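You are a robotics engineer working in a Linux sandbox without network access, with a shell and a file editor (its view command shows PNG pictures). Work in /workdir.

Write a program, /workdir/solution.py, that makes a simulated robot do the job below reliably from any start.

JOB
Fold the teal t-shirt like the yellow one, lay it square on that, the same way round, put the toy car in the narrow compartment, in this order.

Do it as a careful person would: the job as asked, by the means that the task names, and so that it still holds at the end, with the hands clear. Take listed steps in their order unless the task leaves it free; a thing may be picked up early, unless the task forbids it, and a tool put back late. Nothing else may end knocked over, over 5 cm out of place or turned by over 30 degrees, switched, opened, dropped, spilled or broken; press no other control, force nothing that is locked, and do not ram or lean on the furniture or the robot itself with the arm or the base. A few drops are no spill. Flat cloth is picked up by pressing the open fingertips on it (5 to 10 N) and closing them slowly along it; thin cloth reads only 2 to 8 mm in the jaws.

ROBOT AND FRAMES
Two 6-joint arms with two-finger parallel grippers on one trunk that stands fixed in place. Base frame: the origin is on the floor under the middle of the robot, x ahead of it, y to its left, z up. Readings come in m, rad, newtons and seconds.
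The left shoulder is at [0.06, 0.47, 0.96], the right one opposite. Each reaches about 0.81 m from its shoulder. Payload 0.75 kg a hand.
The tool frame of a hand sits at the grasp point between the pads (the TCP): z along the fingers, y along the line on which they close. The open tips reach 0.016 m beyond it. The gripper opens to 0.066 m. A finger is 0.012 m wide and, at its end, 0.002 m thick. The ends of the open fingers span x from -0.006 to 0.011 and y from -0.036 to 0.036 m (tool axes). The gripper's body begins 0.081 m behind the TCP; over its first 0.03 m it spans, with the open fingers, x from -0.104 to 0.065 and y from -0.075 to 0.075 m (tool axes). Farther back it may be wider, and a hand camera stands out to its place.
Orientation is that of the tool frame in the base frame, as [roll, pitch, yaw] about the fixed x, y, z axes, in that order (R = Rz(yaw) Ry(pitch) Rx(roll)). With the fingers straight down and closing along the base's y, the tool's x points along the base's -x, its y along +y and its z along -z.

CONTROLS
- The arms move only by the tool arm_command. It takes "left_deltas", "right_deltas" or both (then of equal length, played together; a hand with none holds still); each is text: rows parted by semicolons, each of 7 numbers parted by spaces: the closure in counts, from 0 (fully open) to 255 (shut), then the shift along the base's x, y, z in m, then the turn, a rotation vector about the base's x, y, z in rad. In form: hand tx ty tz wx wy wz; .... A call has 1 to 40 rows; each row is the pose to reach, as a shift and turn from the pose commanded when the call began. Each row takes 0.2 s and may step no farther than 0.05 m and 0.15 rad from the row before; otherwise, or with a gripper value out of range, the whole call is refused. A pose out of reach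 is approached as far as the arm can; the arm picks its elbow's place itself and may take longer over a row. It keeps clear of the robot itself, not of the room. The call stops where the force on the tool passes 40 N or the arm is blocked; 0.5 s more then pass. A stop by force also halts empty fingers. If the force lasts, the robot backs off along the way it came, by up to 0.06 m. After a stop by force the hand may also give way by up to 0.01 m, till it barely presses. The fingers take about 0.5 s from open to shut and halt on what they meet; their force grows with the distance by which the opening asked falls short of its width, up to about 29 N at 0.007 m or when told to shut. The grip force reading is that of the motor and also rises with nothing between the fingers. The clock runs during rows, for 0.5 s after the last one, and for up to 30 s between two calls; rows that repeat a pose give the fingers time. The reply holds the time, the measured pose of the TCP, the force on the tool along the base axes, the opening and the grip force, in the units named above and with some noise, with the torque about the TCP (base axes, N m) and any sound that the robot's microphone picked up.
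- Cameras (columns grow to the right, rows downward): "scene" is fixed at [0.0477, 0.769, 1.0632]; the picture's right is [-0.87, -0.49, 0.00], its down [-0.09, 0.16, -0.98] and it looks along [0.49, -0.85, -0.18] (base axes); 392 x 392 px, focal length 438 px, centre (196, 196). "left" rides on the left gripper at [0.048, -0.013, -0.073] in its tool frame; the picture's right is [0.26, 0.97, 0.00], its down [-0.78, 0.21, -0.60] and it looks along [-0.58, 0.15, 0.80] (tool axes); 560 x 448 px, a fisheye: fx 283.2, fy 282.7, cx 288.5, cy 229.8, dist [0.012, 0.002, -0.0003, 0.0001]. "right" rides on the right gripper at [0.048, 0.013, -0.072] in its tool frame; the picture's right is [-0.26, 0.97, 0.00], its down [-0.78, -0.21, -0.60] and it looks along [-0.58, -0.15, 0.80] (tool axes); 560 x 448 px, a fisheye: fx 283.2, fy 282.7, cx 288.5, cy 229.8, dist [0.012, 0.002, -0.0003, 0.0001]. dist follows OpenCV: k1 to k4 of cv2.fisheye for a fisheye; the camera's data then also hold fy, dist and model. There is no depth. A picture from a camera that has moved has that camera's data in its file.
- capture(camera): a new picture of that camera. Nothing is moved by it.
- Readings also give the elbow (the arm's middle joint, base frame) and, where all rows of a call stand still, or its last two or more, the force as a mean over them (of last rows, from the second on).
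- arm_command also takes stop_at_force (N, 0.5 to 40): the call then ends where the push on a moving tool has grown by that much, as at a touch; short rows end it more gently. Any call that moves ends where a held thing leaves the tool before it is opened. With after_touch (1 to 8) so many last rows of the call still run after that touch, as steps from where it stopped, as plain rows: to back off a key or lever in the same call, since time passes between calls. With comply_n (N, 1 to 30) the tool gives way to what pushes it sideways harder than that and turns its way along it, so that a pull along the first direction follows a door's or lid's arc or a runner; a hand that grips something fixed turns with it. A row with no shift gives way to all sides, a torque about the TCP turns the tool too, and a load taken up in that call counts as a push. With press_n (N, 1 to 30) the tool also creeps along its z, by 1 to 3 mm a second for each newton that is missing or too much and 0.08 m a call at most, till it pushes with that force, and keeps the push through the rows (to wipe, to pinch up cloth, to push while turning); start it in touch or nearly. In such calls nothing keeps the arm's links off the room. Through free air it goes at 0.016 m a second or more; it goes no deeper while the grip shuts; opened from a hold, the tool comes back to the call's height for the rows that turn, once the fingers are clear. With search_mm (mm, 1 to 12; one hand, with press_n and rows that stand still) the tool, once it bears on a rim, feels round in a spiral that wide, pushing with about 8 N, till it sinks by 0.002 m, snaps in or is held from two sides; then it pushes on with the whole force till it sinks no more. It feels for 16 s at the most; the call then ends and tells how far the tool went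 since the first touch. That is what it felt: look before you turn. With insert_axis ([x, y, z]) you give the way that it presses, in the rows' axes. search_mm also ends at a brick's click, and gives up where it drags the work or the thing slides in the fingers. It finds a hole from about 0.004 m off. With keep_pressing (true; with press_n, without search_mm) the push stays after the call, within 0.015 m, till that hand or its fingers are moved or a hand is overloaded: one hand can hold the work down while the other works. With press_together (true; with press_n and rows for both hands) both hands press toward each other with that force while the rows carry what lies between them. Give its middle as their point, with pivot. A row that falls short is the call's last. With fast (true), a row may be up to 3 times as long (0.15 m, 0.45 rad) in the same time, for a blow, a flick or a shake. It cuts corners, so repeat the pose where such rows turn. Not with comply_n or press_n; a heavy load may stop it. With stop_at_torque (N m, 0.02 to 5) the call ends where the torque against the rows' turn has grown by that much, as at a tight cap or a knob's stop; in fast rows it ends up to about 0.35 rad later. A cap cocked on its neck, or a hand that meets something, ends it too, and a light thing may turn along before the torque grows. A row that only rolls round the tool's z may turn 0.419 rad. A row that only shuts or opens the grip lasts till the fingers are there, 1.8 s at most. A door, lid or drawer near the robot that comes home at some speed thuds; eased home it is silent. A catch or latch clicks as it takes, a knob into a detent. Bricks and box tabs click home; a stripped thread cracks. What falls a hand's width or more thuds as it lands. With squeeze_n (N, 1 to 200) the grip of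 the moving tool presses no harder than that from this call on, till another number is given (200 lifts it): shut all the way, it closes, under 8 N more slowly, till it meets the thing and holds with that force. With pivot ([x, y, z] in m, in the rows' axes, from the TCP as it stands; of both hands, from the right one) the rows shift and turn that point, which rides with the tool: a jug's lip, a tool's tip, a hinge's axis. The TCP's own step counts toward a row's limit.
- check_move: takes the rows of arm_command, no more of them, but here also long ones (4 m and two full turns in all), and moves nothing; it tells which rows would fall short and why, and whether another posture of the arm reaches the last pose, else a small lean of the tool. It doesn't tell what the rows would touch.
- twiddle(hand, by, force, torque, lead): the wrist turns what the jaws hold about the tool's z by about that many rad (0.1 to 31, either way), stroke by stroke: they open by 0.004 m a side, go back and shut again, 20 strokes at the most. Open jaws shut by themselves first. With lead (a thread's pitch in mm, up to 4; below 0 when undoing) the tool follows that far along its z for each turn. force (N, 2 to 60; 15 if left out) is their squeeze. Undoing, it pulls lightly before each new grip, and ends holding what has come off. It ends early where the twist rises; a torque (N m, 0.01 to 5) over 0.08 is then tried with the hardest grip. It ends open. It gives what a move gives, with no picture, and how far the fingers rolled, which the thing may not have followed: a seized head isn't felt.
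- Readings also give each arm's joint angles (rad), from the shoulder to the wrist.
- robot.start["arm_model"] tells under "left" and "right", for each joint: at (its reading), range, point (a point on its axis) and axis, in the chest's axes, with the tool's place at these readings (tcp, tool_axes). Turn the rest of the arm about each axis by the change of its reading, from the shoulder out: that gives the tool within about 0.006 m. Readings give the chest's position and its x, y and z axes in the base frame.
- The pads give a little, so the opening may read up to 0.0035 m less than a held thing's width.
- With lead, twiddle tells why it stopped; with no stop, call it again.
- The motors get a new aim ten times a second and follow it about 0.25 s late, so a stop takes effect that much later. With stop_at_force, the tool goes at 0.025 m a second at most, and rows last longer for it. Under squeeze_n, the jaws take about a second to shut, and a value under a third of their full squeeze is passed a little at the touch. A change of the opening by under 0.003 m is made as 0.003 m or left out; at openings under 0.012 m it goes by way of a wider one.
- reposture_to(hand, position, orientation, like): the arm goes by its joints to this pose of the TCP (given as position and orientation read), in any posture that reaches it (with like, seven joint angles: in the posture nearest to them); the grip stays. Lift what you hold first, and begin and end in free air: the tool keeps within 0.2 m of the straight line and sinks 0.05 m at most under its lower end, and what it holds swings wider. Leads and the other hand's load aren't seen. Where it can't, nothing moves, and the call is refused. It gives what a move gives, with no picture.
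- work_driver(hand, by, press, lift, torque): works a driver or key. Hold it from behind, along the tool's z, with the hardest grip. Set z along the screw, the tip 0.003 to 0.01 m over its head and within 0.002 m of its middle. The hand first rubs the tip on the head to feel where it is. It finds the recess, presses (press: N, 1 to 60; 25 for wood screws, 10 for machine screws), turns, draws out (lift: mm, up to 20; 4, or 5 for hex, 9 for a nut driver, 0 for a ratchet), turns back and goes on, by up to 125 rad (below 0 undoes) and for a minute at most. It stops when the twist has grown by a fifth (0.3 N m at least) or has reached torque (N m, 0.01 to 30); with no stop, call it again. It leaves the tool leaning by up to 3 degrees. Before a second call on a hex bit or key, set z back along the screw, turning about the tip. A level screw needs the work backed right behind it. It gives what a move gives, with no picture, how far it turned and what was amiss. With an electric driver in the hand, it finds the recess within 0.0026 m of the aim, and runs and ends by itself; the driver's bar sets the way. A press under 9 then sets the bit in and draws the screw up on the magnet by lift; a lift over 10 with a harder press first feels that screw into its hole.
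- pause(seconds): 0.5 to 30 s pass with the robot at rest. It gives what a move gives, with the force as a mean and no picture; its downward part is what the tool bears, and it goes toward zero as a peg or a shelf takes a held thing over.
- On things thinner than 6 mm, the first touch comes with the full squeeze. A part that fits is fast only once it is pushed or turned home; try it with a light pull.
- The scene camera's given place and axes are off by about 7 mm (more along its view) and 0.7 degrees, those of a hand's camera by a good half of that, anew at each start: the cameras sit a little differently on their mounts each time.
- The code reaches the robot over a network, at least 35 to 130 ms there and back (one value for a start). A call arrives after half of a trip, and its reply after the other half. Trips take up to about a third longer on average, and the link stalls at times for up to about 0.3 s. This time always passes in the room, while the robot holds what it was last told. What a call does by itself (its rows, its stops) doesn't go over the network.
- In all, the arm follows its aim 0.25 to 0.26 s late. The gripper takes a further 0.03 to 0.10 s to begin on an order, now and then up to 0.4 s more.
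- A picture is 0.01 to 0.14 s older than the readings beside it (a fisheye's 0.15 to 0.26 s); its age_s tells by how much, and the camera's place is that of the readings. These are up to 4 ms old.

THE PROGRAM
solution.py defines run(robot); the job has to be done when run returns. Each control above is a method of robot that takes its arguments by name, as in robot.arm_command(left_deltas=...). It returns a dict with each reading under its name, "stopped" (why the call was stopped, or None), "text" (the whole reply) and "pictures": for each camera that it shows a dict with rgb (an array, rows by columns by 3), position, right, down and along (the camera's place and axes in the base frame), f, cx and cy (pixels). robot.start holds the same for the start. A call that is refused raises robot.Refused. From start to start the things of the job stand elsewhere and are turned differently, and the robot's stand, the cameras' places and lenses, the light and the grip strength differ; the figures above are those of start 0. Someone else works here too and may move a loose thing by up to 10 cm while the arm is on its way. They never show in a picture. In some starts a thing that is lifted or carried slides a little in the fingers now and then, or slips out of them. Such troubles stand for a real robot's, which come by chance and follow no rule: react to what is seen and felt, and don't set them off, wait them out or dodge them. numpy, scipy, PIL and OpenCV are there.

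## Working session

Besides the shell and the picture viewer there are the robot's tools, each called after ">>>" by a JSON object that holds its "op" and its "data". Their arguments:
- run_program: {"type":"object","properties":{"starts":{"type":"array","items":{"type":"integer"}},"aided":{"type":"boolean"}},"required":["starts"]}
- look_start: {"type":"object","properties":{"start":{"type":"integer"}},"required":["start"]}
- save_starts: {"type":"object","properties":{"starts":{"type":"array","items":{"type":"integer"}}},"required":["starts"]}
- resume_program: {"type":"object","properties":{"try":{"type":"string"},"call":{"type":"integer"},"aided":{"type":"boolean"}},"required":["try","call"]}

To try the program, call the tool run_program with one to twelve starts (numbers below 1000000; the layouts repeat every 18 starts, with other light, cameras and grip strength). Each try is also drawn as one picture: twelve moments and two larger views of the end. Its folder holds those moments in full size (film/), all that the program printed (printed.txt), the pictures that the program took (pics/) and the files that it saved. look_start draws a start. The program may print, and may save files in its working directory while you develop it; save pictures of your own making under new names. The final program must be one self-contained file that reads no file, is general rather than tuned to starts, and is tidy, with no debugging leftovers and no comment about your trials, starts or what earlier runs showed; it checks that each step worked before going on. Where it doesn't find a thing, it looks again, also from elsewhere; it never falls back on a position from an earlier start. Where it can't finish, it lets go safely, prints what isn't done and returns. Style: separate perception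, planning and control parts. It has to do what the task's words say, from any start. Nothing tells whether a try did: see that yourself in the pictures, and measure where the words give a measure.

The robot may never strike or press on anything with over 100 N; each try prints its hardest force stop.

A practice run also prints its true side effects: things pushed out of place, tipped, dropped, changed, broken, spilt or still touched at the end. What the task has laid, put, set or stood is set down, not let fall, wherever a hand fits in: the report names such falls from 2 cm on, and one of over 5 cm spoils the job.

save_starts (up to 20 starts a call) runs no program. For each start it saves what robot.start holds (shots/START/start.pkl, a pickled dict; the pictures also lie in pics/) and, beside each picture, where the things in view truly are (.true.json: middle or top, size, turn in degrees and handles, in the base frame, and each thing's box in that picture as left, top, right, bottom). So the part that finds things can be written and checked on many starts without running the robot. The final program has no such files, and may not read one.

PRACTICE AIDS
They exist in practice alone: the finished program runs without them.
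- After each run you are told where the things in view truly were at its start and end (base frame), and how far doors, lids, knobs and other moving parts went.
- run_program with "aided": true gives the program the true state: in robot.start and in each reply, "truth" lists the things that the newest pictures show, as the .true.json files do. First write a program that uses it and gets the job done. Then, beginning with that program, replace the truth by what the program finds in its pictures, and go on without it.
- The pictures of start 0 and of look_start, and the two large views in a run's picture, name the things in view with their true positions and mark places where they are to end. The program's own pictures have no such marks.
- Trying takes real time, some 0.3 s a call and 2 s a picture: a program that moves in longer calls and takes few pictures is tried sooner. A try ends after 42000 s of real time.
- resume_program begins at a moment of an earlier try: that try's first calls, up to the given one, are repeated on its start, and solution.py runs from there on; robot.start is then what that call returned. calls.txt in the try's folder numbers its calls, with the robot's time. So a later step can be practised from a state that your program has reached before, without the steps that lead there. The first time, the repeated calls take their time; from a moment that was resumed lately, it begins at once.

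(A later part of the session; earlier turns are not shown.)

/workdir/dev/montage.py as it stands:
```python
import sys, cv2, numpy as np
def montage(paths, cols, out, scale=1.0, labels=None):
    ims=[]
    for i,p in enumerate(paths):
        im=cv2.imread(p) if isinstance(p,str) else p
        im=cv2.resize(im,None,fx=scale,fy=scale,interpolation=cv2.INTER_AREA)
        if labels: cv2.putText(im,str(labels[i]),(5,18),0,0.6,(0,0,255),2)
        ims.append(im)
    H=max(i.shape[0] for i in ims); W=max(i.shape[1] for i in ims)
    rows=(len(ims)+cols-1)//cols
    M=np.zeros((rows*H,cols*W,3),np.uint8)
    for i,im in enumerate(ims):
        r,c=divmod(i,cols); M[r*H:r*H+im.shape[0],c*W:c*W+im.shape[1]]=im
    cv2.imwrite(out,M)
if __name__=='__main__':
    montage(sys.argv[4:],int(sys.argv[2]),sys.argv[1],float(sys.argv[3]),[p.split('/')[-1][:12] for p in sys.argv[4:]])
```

>>> {"op": "run_program", "data": {"starts": [0], "aided": true}}

```text
start 0: the program ran to its end; ended at 7 s after 8 calls; force stops 0; side effects: none; picture: runs/003_start0/film.png
truly, at the start (base frame, m): teal t-shirt middle [0.573, 0.34, 0.762], its own corners (two of the hem, then the upper outer ends) [[0.488, 0.322, 0.742], [0.578, 0.256, 0.741], [0.635, 0.278, 0.741], [0.464, 0.392, 0.741]], the middle of its top edge [0.634, 0.346, 0.742], 26% lying open; toy car middle [0.475, -0.253, 0.759], turned 115.0 degrees
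truly, at the end (base frame, m): teal t-shirt middle [0.573, 0.34, 0.762], its own corners (two of the hem, then the upper outer ends) [[0.488, 0.322, 0.742], [0.578, 0.256, 0.741], [0.635, 0.278, 0.741], [0.464, 0.392, 0.741]], the middle of its top edge [0.634, 0.346, 0.742], 26% lying open; toy car middle [0.475, -0.253, 0.759], turned 115.0 degrees; narrow compartment top [0.601, -0.318, 0.77], turned -82.0 degrees; pink gift box middle [0.721, -0.301, 0.774], turned -82.0 degrees; folded yellow t-shirt middle [0.754, -0.296, 0.774], turned -82.0 degrees; spare roller sleeve middle [0.563, -0.495, 0.77], turned 90.0 degrees; folded white t-shirt middle [0.754, -0.293, 0.754], turned -82.0 degrees; small glue bottle middle [0.485, -0.52, 0.793], turned -90.0 degrees; pink lid middle [0.865, 0.29, 0.765], turned 2.0 degrees; spare roller sleeve middle [0.563, -0.558, 0.77], turned 90.0 degrees; round paste brush middle [0.396, -0.554, 0.757], turned 0.0 degrees; small glue bottle middle [0.485, -0.592, 0.793], turned -70.0 degrees
0.0659
left_finger_force: 0.0
left_joint angles: [0.25, 0.881, 0.0, 0.656, 0.169, 2.19, 0.307]
left_elbow: [0.3212, 0.4031, 1.105]
right_position: [0.4751, -0.1989, 0.9992]
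right_orientation: [3.141, -0.379, 3.136]
right_wrist_force: [-18.8, -9.5, -5.5]
right_mean force: [-19.84, -10.1, -5.99]
right_ft_torque: [0.12, -0.39, -0.13]
right_width: 0.0659
right_finger_force: 0.2
right_joint angles: [0.506, 0.89, 0.0, 0.403, 0.222, 2.173, 0.606]
right_elbow: [0.297, -0.3389, 1.103]
chest position: [-0.0001, 0.0, 0.9602]
chest axes: [[1.0, 0.0, 0.0], [0.0, 1.0, 0.0], [0.0, 0.0, 1.0]] []
taken [{'name': 'teal t-shirt', 'centre': [0.573, 0.34, 0.762], 'corners': [[0.453, 0.385, 0.742], [0.508, 0.263, 0.747], [0.656, 0.263, 0.753], [0.649, 0.397, 0.744]], 'top_z': 0.8, 'own_corners': [[0.488, 0.322, 0.742], [0.578, 0.256, 0.741], [0.635, 0.278, 0.741], [0.464, 0.392, 0.741]], 'lies_open': 0.26, 'neck': [0.634, 0.346, 0.742]}, {'name': 'toy car', 'centre': [0.475, -0.253, 0.759], 'size': [0.074, 0.041, 0.038], 'yaw': 115.0, 'tilt': 0, 'foot_top_z': [0.74, 0.778]}, {'name': 'narrow compartment', 'top': [0.601, -0.318, 0.77], 'size': [0.21, 0.062], 'yaw': -82.0}, {'name': 'pink gift box', 'centre': [0.721, -0.301, 0.774], 'size': [0.216, 0.312, 0.068], 'yaw': -82.0, 'tilt': 0, 'foot_top_z': [0.74, 0.808]}, {'name': 'folded yellow t-shirt', 'centre': [0.754, -0.296, 0.774], 'size': [0.18, 0.199, 0.02], 'yaw': -82.0, 'tilt': 0, 'foot_top_z': [0.764, 0.785]}, {'name': 'spare roller sleeve', 'centre': [0.563, -0.495, 0.77], 'size': [0.032, 0.032, 0.06], 'yaw': 90.0, 'tilt': 0, 'foot_top_z': [0.74, 0.8]}, {'name': 'folded white t-shirt', 'centre': [0.754, -0.293, 0.754], 'size': [0.18, 0.199, 0.02], 'yaw': -82.0, 'tilt': 0, 'foot_top_z': [0.741, 0.766]}, {'name': 'small glue bottle', 'centre': [0.485, -0.52, 0.793], 'size': [0.038, 0.038, 0.107], 'yaw': -90.0, 'tilt': 0, 'foot_top_z': [0.74, 0.847]}, {'name': 'pink lid', 'centre': [0.865, 0.29, 0.765], 'size':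 [0.226, 0.322, 0.051], 'yaw': 2.0, 'tilt': 0, 'foot_top_z': [0.74, 0.791]}, {'name': 'spare roller sleeve', 'centre': [0.563, -0.558, 0.77], 'size': [0.032, 0.032, 0.06], 'yaw': 90.0, 'tilt': 0, 'foot_top_z': [0.74, 0.8]}, {'name': 'round paste brush', 'centre': [0.396, -0.554, 0.757], 'size': [0.018, 0.018, 0.142], 'yaw': 0.0, 'tilt': 90, 'foot_top_z': [0.746, 0.768]}, {'name': 'small glue bottle', 'centre': [0.485, -0.592, 0.793], 'size': [0.038, 0.038, 0.107], 'yaw': -70.0, 'tilt': 0, 'foot_top_z': [0.74, 0.847]}]
```

```bash
cd /workdir; ls -R runs/003_start0; cut -c1-600 runs/003_start0/printed.txt | head -90; cat runs/003_start0/calls.txt
```

```text
runs/003_start0:
calls.txt
film
film.png
pics
printed.txt
solution.py

runs/003_start0/film:
00_0s.png
01_0s.png
02_0s.png
03_6s.png
04_6s.png
05_6s.png
06_6s.png
07_6s.png
08_6s.png
09_7s.png
10_7s.png
11_7s.png

runs/003_start0/pics:
000_left.json
000_left.png
000_right.json
000_right.png
000_scene.json
000_scene.png
002_left.json
002_left.png
007_right.json
007_right.png
009_left.json
009_left.png
/workdir/runs/003_start0 ['.link', 'solution.py', 'printed.txt', 'pics'] 3.13.15 (main, Aug  5 2026, 12:25:43) [GCC 15.3.0] 2
['stopped', 'text', 'time_s', 'left_position', 'left_orientation', 'left_wrist_force', 'left_ft_torque', 'left_width', 'left_finger_force', 'left_joint angles', 'left_elbow', 'right_position', 'right_orientation', 'right_wrist_force', 'right_ft_torque', 'right_width', 'right_finger_force', 'right_joint angles', 'right_elbow', 'chest position', 'chest axes', 'truth', 'pictures', 'arm_model']
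2.2114169597625732 time_s: 1.6
left_position: [0.4968, 0.3299, 0.9503]
left_orientation: [3.133, -0.604, -3.136]
left_wrist_force: [-25.5, 6.2, -3.6]
left_ft_torque: [0.05, -0.18, 0.06]
left_width: 0.0659
left_finger_force: 0.0
left_joint angles: [0.251, 0.874, 0.0, 0.668, 0.166, 2.182, 0.309]
left_elbow: [0.32, 0.4028, 1.107]
right_position: [0.2684, -0.1099, 1.0806]
right_orientation: [-3.131, -0.007, -3.14]
right_wrist_force: [-0.4, -1.5, -1.1]
right_ft_torque: [0.16, -0.04, 0.03]
right_width: 0.0659
right_finger_force: 0.0
right_joint angles: [1.045, 0.211, 0.0, 1.227, 0.002, 1.716, 1.044]
right_elbow: [0.1209, -0.3649, 1.2411]
left joints allow a turn about the tool's z of: [3.316, -2.618]
chest position: [-0.0001, 0.0, 0.9602]
chest axes: [[1.0, 0.0, 0.0], [0.0, 1.0, 0.0], [0.0, 0.0, 1.0]] [] ['stopped', 'text', 'time_s', 'left_position', 'left_orientation', 'left_wrist_force', 'left_ft_torque', 'left_width', 'left_finger_force', 'left_joint angles', 'left_elbow', 'right_position', 'right_orientation', 'right_wrist_force', 'right_ft_torque', 'right_width', 'right_finger_force', 'right_joint angles', 'right_elbow', "left joints allow a turn about the tool's z of", 'chest position', 'chest axes', 'truth', 'pictures']
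[{'name': 'teal t-shirt', 'centre': [0.573, 0.34, 0.762], 'corners': [[0.453, 0.385, 0.742], [0.508, 0.263, 0.747], [0.656, 0.263, 0.753], [0.649, 0.397, 0.744]], 'top_z': 0.8, 'own_corners': [[0.488, 0.322, 0.742], [0.578, 0.256, 0.741], [0.635, 0.278, 0.741], [0.464, 0.392, 0.741]], 'lies_open': 0.26, 'neck': [0.634, 0.346, 0.742]}, {'name': 'toy car', 'centre': [0.475, -0.253, 0.759], 'size': [0.074, 0.041, 0.038], 'yaw': 115.0, 'tilt': 0, 'foot_top_z': [0.74, 0.778]}, {'name': 'pink lid', 'centre': [0.865, 0.29, 0.765], 'size': [0.226, 0.322, 0.051], 'yaw': 2.0, 'tilt': 0, 'foot_top_z': [0
0.9586374759674072 taken ['left']
{'stopped': None, 'text': 'right hand would fall short: row 7, 8, 9, 10 (row 7: joint 5 at its end (1 is at the shoulder); short by 0.026 m and 0.035 rad; no clear posture reaches the last pose from here)', 'right hand would fall short': 'row 7, 8, 9, 10 (row 7: joint 5 at its end (1 is at the shoulder); short by 0.026 m and 0.035 rad; no clear posture reaches the last pose from here)', 'truth': [{'name': 'teal t-shirt', 'centre': [0.573, 0.34, 0.762], 'corners': [[0.453, 0.385, 0.742], [0.508, 0.263, 0.747], [0.656, 0.263, 0.753], [0.649, 0.397, 0.744]], 'top_z': 0.8, 'own_corners': [[0.488, 
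2.218722343444824 time_s: 3.6
left_position: [0.4975, 0.3298, 0.9503]
left_orientation: [3.135, -0.608, -3.138]
left_wrist_force: [-25.6, 5.9, -3.5]
left_ft_torque: [0.05, -0.17, 0.05]
left_width: 0.0659
left_finger_force: 0.0
left_joint angles: [0.25, 0.881, 0.0, 0.656, 0.169, 2.19, 0.307]
left_elbow: [0.3212, 0.4031, 1.105]
right_position: [0.4745, -0.1993, 0.9975]
right_orientation: [-3.136, -0.385, 3.135]
right_wrist_force: [-20.1, -9.8, -6.0]
right_ft_torque: [0.08, -0.37, -0.12]
right_width: 0.0659
right_finger_force: 0.0
right_joint angles: [0.506, 0.888, 0.0, 0.414, 0.222, 2.171, 0.606]
right_elbow: [0.297, -0.3389, 1.103]
right hand out of reach, approached as far as the arm can: row 7 (row 7: joint 5 at its end (1 is at the shoulder); short by 0.027 m and 0.052 rad)
right joints allow a turn about the tool's z of: [2.443, -3.665]
chest position: [-0.0001, 0.0, 0.9602]
chest axes: [[1.0, 0.0, 0.0], [0.0, 1.0, 0.0], [0.0, 0.0, 1.0]] []
2.445173501968384 time_s: 6.1
left_position: [0.4975, 0.3298, 0.9503]
left_orientation: [3.135, -0.608, -3.138]
left_wrist_force: [-25.2, 6.2, -3.8]
left_mean force: [-25.2, 5.9, -4.18]
left_ft_torque: [0.03, -0.18, 0.06]
left_width: 0.0659
left_finger_force: 0.0
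left_joint angles: [0.25, 0.881, 0.0, 0.656, 0.169, 2.19, 0.307]
left_elbow: [0.3212, 0.4031, 1.105]
right_position: [0.4751, -0.1989, 0.9992]
right_orientation: [3.141, -0.379, 3.136]
right_wrist_force: [-18.8, -9.5, -5.5]
right_mean force: [-19.84, -10.1, -5.99]
right_ft_torque: [0.12, -0.39, -0.13]
right_width: 0.0659
right_finger_force: 0.2
right_joint angles: [0.506, 0.89, 0.0, 0.403, 0.222, 2.173, 0.606]
right_elbow: [0.297, -0.3389, 1.103]
chest position: [-0.0001, 0.0, 0.9602]
chest axes: [[1.0, 0.0, 0.0], [0.0, 1.0, 0.0], [0.0, 0.0, 1.0]] []
taken [{'name': 'teal t-shirt', 'centre': [0.573, 0.34, 0.762], 'corners': [[0.453, 0.385, 0.742], [0.508, 0.263, 0.747], [0.656, 0.263, 0.753], [0.649, 0.397, 0.744]], 'top_z': 0.8, 'own_corners': [[0.488, 0.322, 0.742], [0.578, 0.256, 0.741], [0.635, 0.278, 0.741], [0.464, 0.392, 0.741]], 'lies_open': 0.26, 'neck': [0.634, 0.346, 0.742]}, {'name': 'toy car', 'centre': [0.475, -0.253, 0.759], 'size': [0.074, 0.041, 0.038], 'yaw': 115.0, 'tilt': 0, 'foot_top_z': [0.74, 0.778]}, {'name': 'narrow compartment', 'top': [0.601, -0.318, 0.77], 'size': [0.21, 0.062], 'yaw': -82.0}, {'name': 'pink gif
1 1.6 s arm_command
2 1.6 s capture
3 1.6 s check_move
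4 3.6 s arm_command
5 6.1 s pause
6 6.2 s capture
7 6.9 s arm_command
8 7.0 s capture
```

View /workdir/runs/003_start0/film.png

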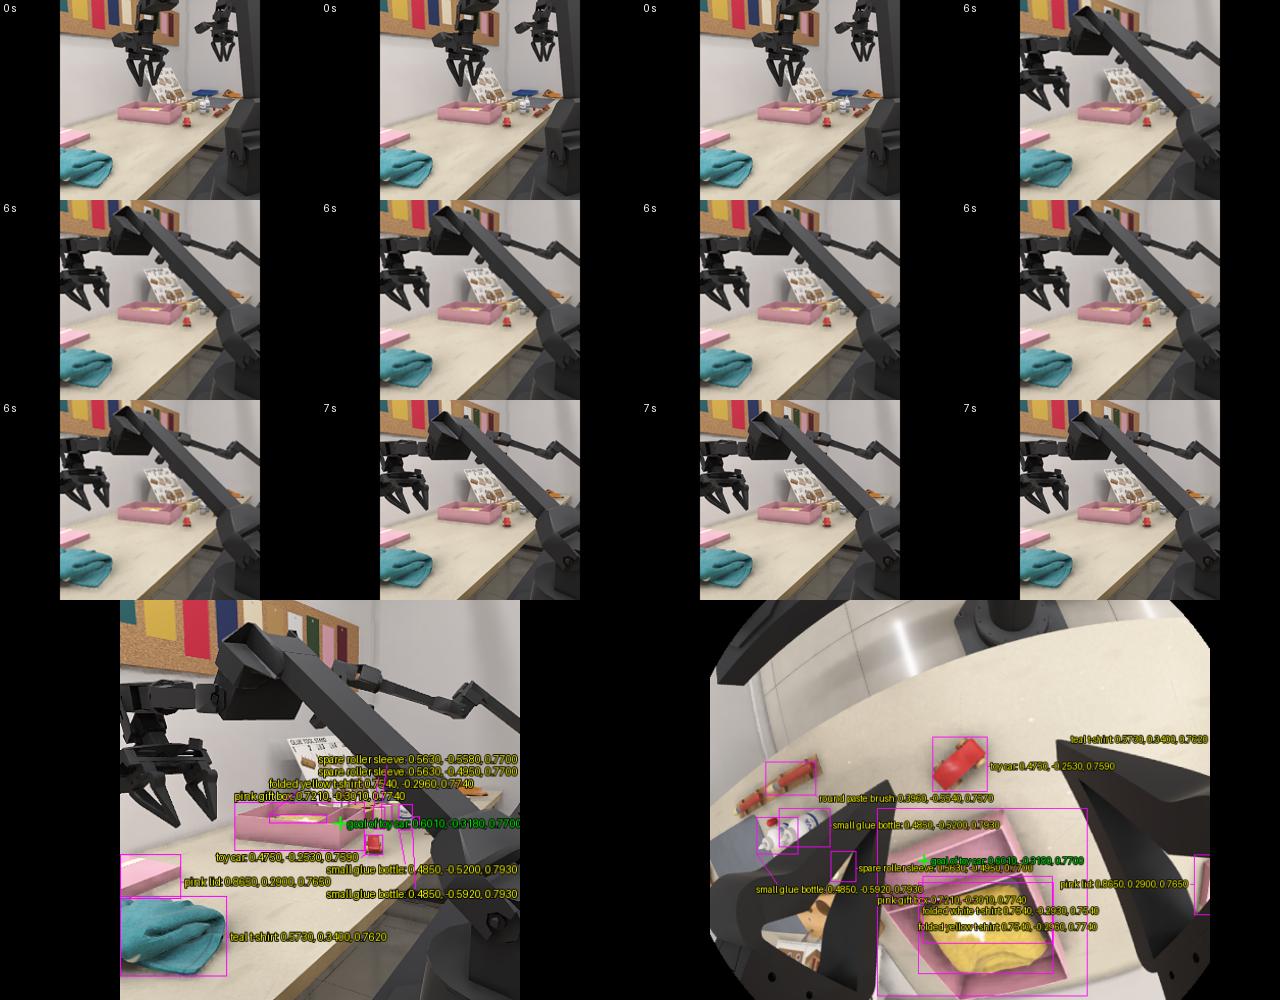

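```bash
cd /workdir; python3 dev/montage.py dev/t.png 2 1.6 runs/003_start0/pics/00{2,9}_left.png; cat runs/003_start0/pics/009_left.json; tail -3 runs/003_start0/printed.txt | cut -c1-200
```

```text
{"position": [0.5034, 0.3155, 1.0284], "right": [-0.2111, 0.9659, 0.1494], "down": [0.9773, 0.2058, 0.0504], "along": [0.0178, 0.1566, -0.9875], "f": 283.2, "cx": 288.5, "cy": 229.8, "fy": 282.7, "dist": [0.012, 0.002, -0.0003, 0.0001], "model": "fisheye", "age_s": 0.196}chest position: [-0.0001, 0.0, 0.9602]
chest axes: [[1.0, 0.0, 0.0], [0.0, 1.0, 0.0], [0.0, 0.0, 1.0]] []
taken [{'name': 'teal t-shirt', 'centre': [0.573, 0.34, 0.762], 'corners': [[0.453, 0.385, 0.742], [0.508, 0.263, 0.747], [0.656, 0.263, 0.753], [0.649, 0.397, 0.744]], 'top_z': 0.8, 'own_corners': [[
```

View /workdir/dev/t.png

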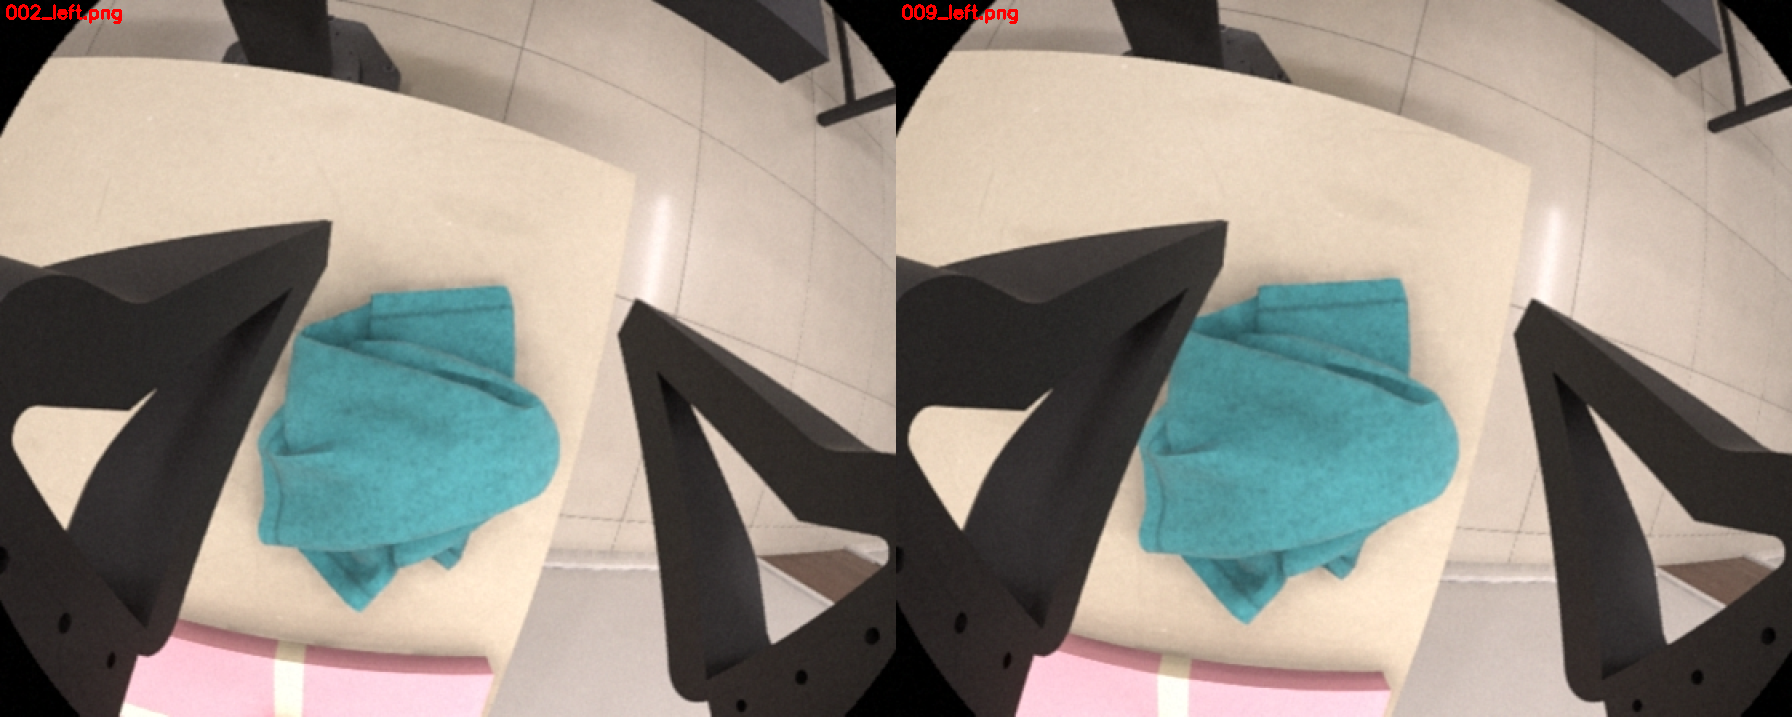

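```bash
cd /workdir; cat > dev/base.py <<'E'
import numpy as np, cv2, pickle, time
from scipy.spatial.transform import Rotation as Rot

SIDES=('left','right')
UP=np.array([0.,0.,1.])
def unit(v):
    v=np.asarray(v,float); return v/max(np.linalg.norm(v),1e-12)
def rot(w): return cv2.Rodrigues(np.asarray(w,float).reshape(3,1))[0]
def rotvec(R): return Rot.from_matrix(R).as_rotvec()
def wrap(a): return (a+np.pi)%(2*np.pi)-np.pi
DOWN=np.diag([-1.,1.,-1.])
def tool_R(yaw=0.,lean=0.,lean_dir=None):
    """fingers down, camera looking toward `yaw`; tips then swung by lean toward lean_dir"""
    d=yaw if lean_dir is None else lean_dir
    return rot(lean*np.array([np.sin(d),-np.cos(d),0]))@rot(UP*yaw)@DOWN

class Kin:
    def __init__(s,model,chest):
        k=[0,1,3,4,5,6]
        s.q0=np.array(model['at'])[k]; s.lim=np.array(model['range'])[k]
        s.pt=np.array(model['point'])[k]+chest; s.ax=np.array([unit(a) for a in np.array(model['axis'])[k]])
        s.p0=np.array(model['tcp'])+chest
        u,_,v=np.linalg.svd(np.array(model['tool_axes']).T); s.R0=u@v
        s.S=s.pt[1]; s.L1=np.linalg.norm(s.pt[2]-s.pt[1]); s.L2=np.linalg.norm(s.pt[4]-s.pt[2]); s.L3=np.linalg.norm(s.p0-s.pt[4])
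        s.sg=np.sign(s.ax[0,2])
        e=s.pt[2]-s.pt[1]; az=s.sg*s.q0[0]
        s.bend=np.arctan2(e[0]*np.cos(az)+e[1]*np.sin(az),e[2])-s.q0[1]
    def frames(s,q):
        R=np.eye(3); t=np.zeros(3); P=[];A=[];F=[]
        for i in range(6):
            P.append(R@s.pt[i]+t); A.append(R@s.ax[i])
            r=rot(s.ax[i]*(q[i]-s.q0[i])); t=R@(s.pt[i]-r@s.pt[i])+t; R=R@r
        return np.array(P),np.array(A),R@s.p0+t,R@s.R0
    def fk(s,q): return s.frames(q)[2:]
    def ik(s,p,R):
        w=p-s.L3*R[:,2]-s.S; az=np.arctan2(w[1],w[0]); r=np.hypot(w[0],w[1]); d=np.linalg.norm(w)
        if d>=s.L1+s.L2 or d<0.05: return None
        a=np.arctan2(r,w[2])-np.arccos((s.L1**2+d*d-s.L2**2)/(2*s.L1*d))
        b=a+np.pi-np.arccos((s.L1**2+s.L2**2-d*d)/(2*s.L1*s.L2))
        n=np.array([-np.sin(az),np.cos(az),0]); f=np.array([np.cos(az)*np.sin(b),np.sin(az)*np.sin(b),np.cos(b)])
        z=R[:,2]; q5=np.arccos(np.clip(f@z,-1,1)); n5=unit(np.cross(f,z))
        q4=np.arctan2(np.cross(n,n5)@f,n@n5); q6=np.arctan2(np.cross(n5,R[:,1])@z,n5@R[:,1])
        return np.array([s.sg*az,a-s.bend,b-a+s.bend,s.sg*q4,q5,s.sg*q6])
    def margin(s,p,R):
        q=s.ik(p,R)
        if q is None: return -1.
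        lo=s.lim[:,0].copy(); lo[2]=s.bend+0.1
        return float(min((q-lo).min(),(s.lim[:,1]-q).min()))

class Cam:
    def __init__(s,pic):
        s.rgb=pic['rgb']; s.p=np.array(pic['position'],float)
        u,_,v=np.linalg.svd(np.array([pic['right'],pic['down'],pic['along']]).T); s.R=u@v
        s.f=np.array([pic['f'],pic.get('fy',pic['f'])]); s.c=np.array([pic['cx'],pic['cy']])
        s.k=np.array(pic['dist']) if 'dist' in pic else None
    def local_project(s,X):
        if s.k is None: return X[...,:2]/np.maximum(X[...,2:],1e-6)*s.f+s.c
        r=np.hypot(X[...,0],X[...,1]); t=np.arctan2(r,X[...,2]); t2=t*t
        td=t*(1+t2*(s.k[0]+t2*(s.k[1]+t2*(s.k[2]+t2*s.k[3]))))
        return X[...,:2]*(td/np.maximum(r,1e-9))[...,None]*s.f+s.c
    def project(s,P): return s.local_project((np.asarray(P,float)-s.p)@s.R)
    def local_rays(s,uv):
        m=(np.asarray(uv,float)-s.c)/s.f
        if s.k is None:
            v=np.concatenate([m,np.ones(m.shape[:-1]+(1,))],-1); return v/np.linalg.norm(v,axis=-1,keepdims=True)
        td=np.maximum(np.linalg.norm(m,axis=-1),1e-9); t=td.copy()
        for _ in range(5):
            t2=t*t; t=td/(1+t2*(s.k[0]+t2*(s.k[1]+t2*(s.k[2]+t2*s.k[3]))))
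        return np.concatenate([m*(np.sin(t)/td)[...,None],np.cos(t)[...,None]],-1)
    def rays(s,uv): return s.local_rays(uv)@s.R.T
    def on_plane(s,uv,z):
        d=s.rays(uv); return s.p+d*((z-s.p[2])/d[...,2])[...,None]

class Bot:
    def __init__(s,robot,model=None):
        s.r=robot; st=robot.start; s.log=[]; s.last=st
        model=st.get('arm_model') or model
        s.kin={h:Kin(model[h],np.array([0,0,0.96])) for h in SIDES}
        s.read(st); s.cmd={h:(s.p[h].copy(),s.R[h].copy()) for h in SIDES}
        s.grip={h:(0 if s.w[h]>0.06 else 255 if s.w[h]<0.02 else int(255*(1-s.w[h]/0.066))) for h in SIDES}
    def read(s,o):
        s.last=o
        s.p={h:np.array(o[h+'_position']) for h in SIDES}
        s.R={h:Rot.from_euler('xyz',o[h+'_orientation']).as_matrix() for h in SIDES}
        s.q={h:np.array(o[h+'_joint angles'])[[0,1,3,4,5,6]] for h in SIDES}
        s.w={h:o[h+'_width'] for h in SIDES}
        s.F={h:np.array(o[h+'_wrist_force']) for h in SIDES}
    def send(s,paths,**kw):
        """paths: hand -> list of (p,R,grip)"""
        n=max(len(v) for v in paths.values())
        for a in range(0,n,40):
            args={}; end={}
            for h,v in paths.items():
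                v=(list(v)+[v[-1]]*(n-len(v)))[a:a+40]; p0,R0=s.cmd[h]
                args[h+'_deltas']='; '.join(f'{int(g)} '+' '.join(f'{x:.5f}' for x in list(p-p0)+list(rotvec(R@R0.T))) for p,R,g in v)
                end[h]=v[-1]
            t=time.time(); o=s.r.arm_command(**args,**kw); s.read(o)
            for h,(p,R,g) in end.items(): s.cmd[h]=(p.copy(),R.copy()); s.grip[h]=g
            extra=[l for l in o['text'].split('\n') if not any(l.startswith(x) for x in ('time_s','left_','right_','chest','left joints','right joints'))]
            for h in paths:
                print(f"  t={o['time_s']:.1f} ({time.time()-t:.0f}s) {h} p={s.p[h].round(4)} e={((s.p[h]-s.cmd[h][0])*1000).round(1)} eR={np.degrees(rotvec(s.R[h]@s.cmd[h][1].T)).round(1)} w={s.w[h]} gf={o[h+'_finger_force']} F={s.F[h]}",o['stopped'] or '',*extra)
            if o['stopped'] or 'press_n' in kw:
                for h in paths: s.cmd[h]=(s.p[h].copy(),s.R[h].copy())
                if o['stopped']: break
        return o
    def line(s,h,way,step=0.04,turn=0.12,start=None):
        p0,R0=start or s.cmd[h]; out=[]; g=s.grip[h]
        for w in way:
            p=np.array(w[0],float) if w[0] is not None else p0; R=w[1] if len(w)>1 and w[1] is not None else R0
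            if len(w)>2: g=w[2]
            d=rotvec(R@R0.T); n=int(max(np.ceil(np.linalg.norm(p-p0)/step),np.ceil(np.linalg.norm(d)/turn),1))
            out+=[(p0+(p-p0)*i/n,rot(d*i/n)@R0,g) for i in range(1,n+1)]; p0,R0=p,R
        return out
    def move(s,h,*way,step=0.04,turn=0.12,**kw):
        return s.send({h:s.line(h,way,step,turn)},**kw)
    def jline(s,h,p,R,g=None):
        k=s.kin[h]; q0=k.ik(*s.cmd[h]); q1=k.ik(np.array(p,float),R)
        if q0 is None: q0=s.q[h]
        assert q1 is not None and k.margin(np.array(p,float),R)>0,('reach',h,p,q1)
        g=s.grip[h] if g is None else g
        for n in range(1,200):
            ps=[s.cmd[h]]+[k.fk(q0+(q1-q0)*i/n) for i in range(1,n)]+[(np.array(p,float),R)]
            if all(np.linalg.norm(a[0]-b[0])<0.047 and np.linalg.norm(rotvec(a[1]@b[1].T))<0.14 for a,b in zip(ps,ps[1:])): break
        return [(a,b,g) for a,b in ps[1:]]
    def jmove(s,h,p,R,g=None): return s.send({h:s.jline(h,p,R,g)})
    def shot(s,h,settle=False):
        if settle: s.read(s.r.pause(seconds=0.5))
        o=s.r.capture(camera=h); pic=o['pictures'][h]
        rec=dict(side=h,pic=pic,truth=o.get('truth'),q=s.q.get(h),p=s.p.get(h),R=s.R.get(h),w=s.w.get(h),keys=list(o.keys()),allp=dict(s.p),allR=dict(s.R))
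        s.log.append(rec); pickle.dump(s.log,open('log.pkl','wb'))
        for t in o.get('truth') or []:
            if t['name'].startswith('teal'): print('  shot',len(s.log)-1,h,'truth',t['own_corners'],t['neck'],t['lies_open'],t['top_z'])
        return rec
E
cat > dev/t_kin.py <<'E'
import sys; sys.path.insert(0,'/workdir/dev')
from base import *
st=pickle.load(open('/workdir/shots/0/start.pkl','rb'))
np.set_printoptions(precision=3,suppress=True)
for h in SIDES:
    k=Kin(st['arm_model'][h],np.array([0,0,0.96])); print(k.L1,k.L2,k.L3,k.bend,k.q0,k.ik(k.p0,k.R0))
    q=np.array([0.3,0.5,1.0,0.7,1.1,-1.5]); print(k.ik(*k.fk(q)))
k=Kin(st['arm_model']['left'],np.array([0,0,0.96]))
print(k.fk([0.251, 0.874, 0.668, 0.166, 2.182, 0.309]))
for z in (0.756,0.8,0.9,1.0,1.1,1.2,1.3,1.4):
    out=[]
    for lean in (-30,-15,0,15,30,45,60,90):
        rs=[r for r in np.arange(0.05,0.85,0.005) if k.margin(np.array([0.06+r,0.47,z]),tool_R(0,np.radians(lean)))>0.02]
        out.append(f'{lean}:{min(rs):.2f}-{max(rs):.3f}' if rs else f'{lean}:-')
    print(z,*out)
E
python3 dev/t_kin.py
```

```text
0.3058504536534154 0.300020682620382 0.1998225212532361 0.19597637731716497 [ 0.622  0.184  1.492 -0.     1.481  0.619] [ 0.622  0.184  1.492 -0.001  1.48   0.62 ]
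[ 0.3    0.5    1.     0.701  1.1   -1.5  ]
0.30585828417749283 0.30000376664302064 0.1997177508385271 0.1960765663128386 [1.045 0.212 1.227 0.001 1.716 1.044] [1.046 0.211 1.227 0.001 1.716 1.045]
[ 0.3    0.5    1.001  0.701  1.1   -1.5  ]
(array([0.497, 0.33 , 0.951]), array([[-0.824, -0.002, -0.566],
       [-0.006,  1.   ,  0.006],
       [ 0.566,  0.008, -0.824]]))
0.756 -30:0.05-0.485 -15:0.05-0.540 0:0.08-0.595 15:0.26-0.645 30:0.45-0.685 45:0.62-0.715 60:- 90:-
0.8 -30:0.05-0.495 -15:0.05-0.545 0:0.07-0.600 15:0.12-0.650 30:0.39-0.695 45:0.59-0.730 60:0.73-0.750 90:-
0.9 -30:0.05-0.490 -15:0.05-0.535 0:0.05-0.585 15:0.06-0.640 30:0.10-0.690 45:0.14-0.740 60:0.67-0.770 90:-
1.0 -30:0.05-0.440 -15:0.05-0.505 0:0.05-0.555 15:0.06-0.605 30:0.10-0.665 45:0.14-0.715 60:0.17-0.760 90:-
1.1 -30:0.10-0.300 -15:0.05-0.430 0:0.05-0.500 15:0.06-0.555 30:0.10-0.615 45:0.14-0.675 60:0.17-0.725 90:0.20-0.785
1.2 -30:- -15:- 0:0.10-0.390 15:0.06-0.470 30:0.10-0.540 45:0.14-0.610 60:0.17-0.670 90:0.20-0.750
1.3 -30:- -15:- 0:- 15:0.21-0.280 30:0.10-0.420 45:0.14-0.505 60:0.17-0.585 90:0.20-0.695
1.4 -30:- -15:- 0:- 15:- 30:- 45:0.14-0.305 60:0.17-0.445 90:0.20-0.610
```

```bash
cd /workdir; cat > solution.py <<'E'
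import sys; sys.path.insert(0,'/workdir/dev')
from base import *
def run(robot):
    np.set_printoptions(suppress=True,linewidth=200)
    b=Bot(robot); d=np.radians
    for h,sg in (('left',1),('right',-1)):
        S=b.kin[h].S
        home=(np.array([0.3,sg*0.4,1.05]),tool_R(0))
        o='right' if h=='left' else 'left'
        b.jmove(o,[0.25,-sg*0.45,1.05],tool_R(0))
        V=[((0.35,0.30,1.15),0,0,0),((0.35,0.30,1.15),0,0,255),((0.42,0.20,1.10),-30,0,255),((0.45,0.3,1.0),0,-15,255),((0.5,0.3,1.12),-90,10,255),
           ((0.6,0.2,1.1),-150,25,255),((0.55,0.35,1.1),130,25,255),((0.45,0.45,1.0),60,0,255),((0.4,0.1,0.9),20,0,255),((0.5,0.15,0.85),-60,10,0),((0.55,0.0,0.9),0,30,0),((0.35,0.25,0.9),0,0,0)]
        for p,yaw,lean,g in V:
            p=np.array(p)*[1,sg,1]; az=np.arctan2(p[1]-S[1],p[0]-S[0])
            R=tool_R(d(yaw*sg),d(lean),az)
            if b.kin[h].margin(p,R)<=0: print('skip',p); continue
            b.jmove(h,p,R,g); b.shot(h,True)
        if h=='left':
            for p,yaw,lean in (((0.40,0.15),0,0),((0.5,0.1),45,0),((0.6,0.05),-38,25)):
                az=np.arctan2(p[1]-S[1],p[0]-S[0]); R=tool_R(d(yaw),d(lean),az)
                b.move(h,([*p,0.82],R,0)); b.move(h,([*p,0.775],))
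                b.shot(h,True)
                b.send({h:[(*b.cmd[h],0)]*10},press_n=7)
                b.shot(h,True)
                b.move(h,([*p,0.82],))
        b.jmove(h,*home)
E
```

```text
(no output)
```

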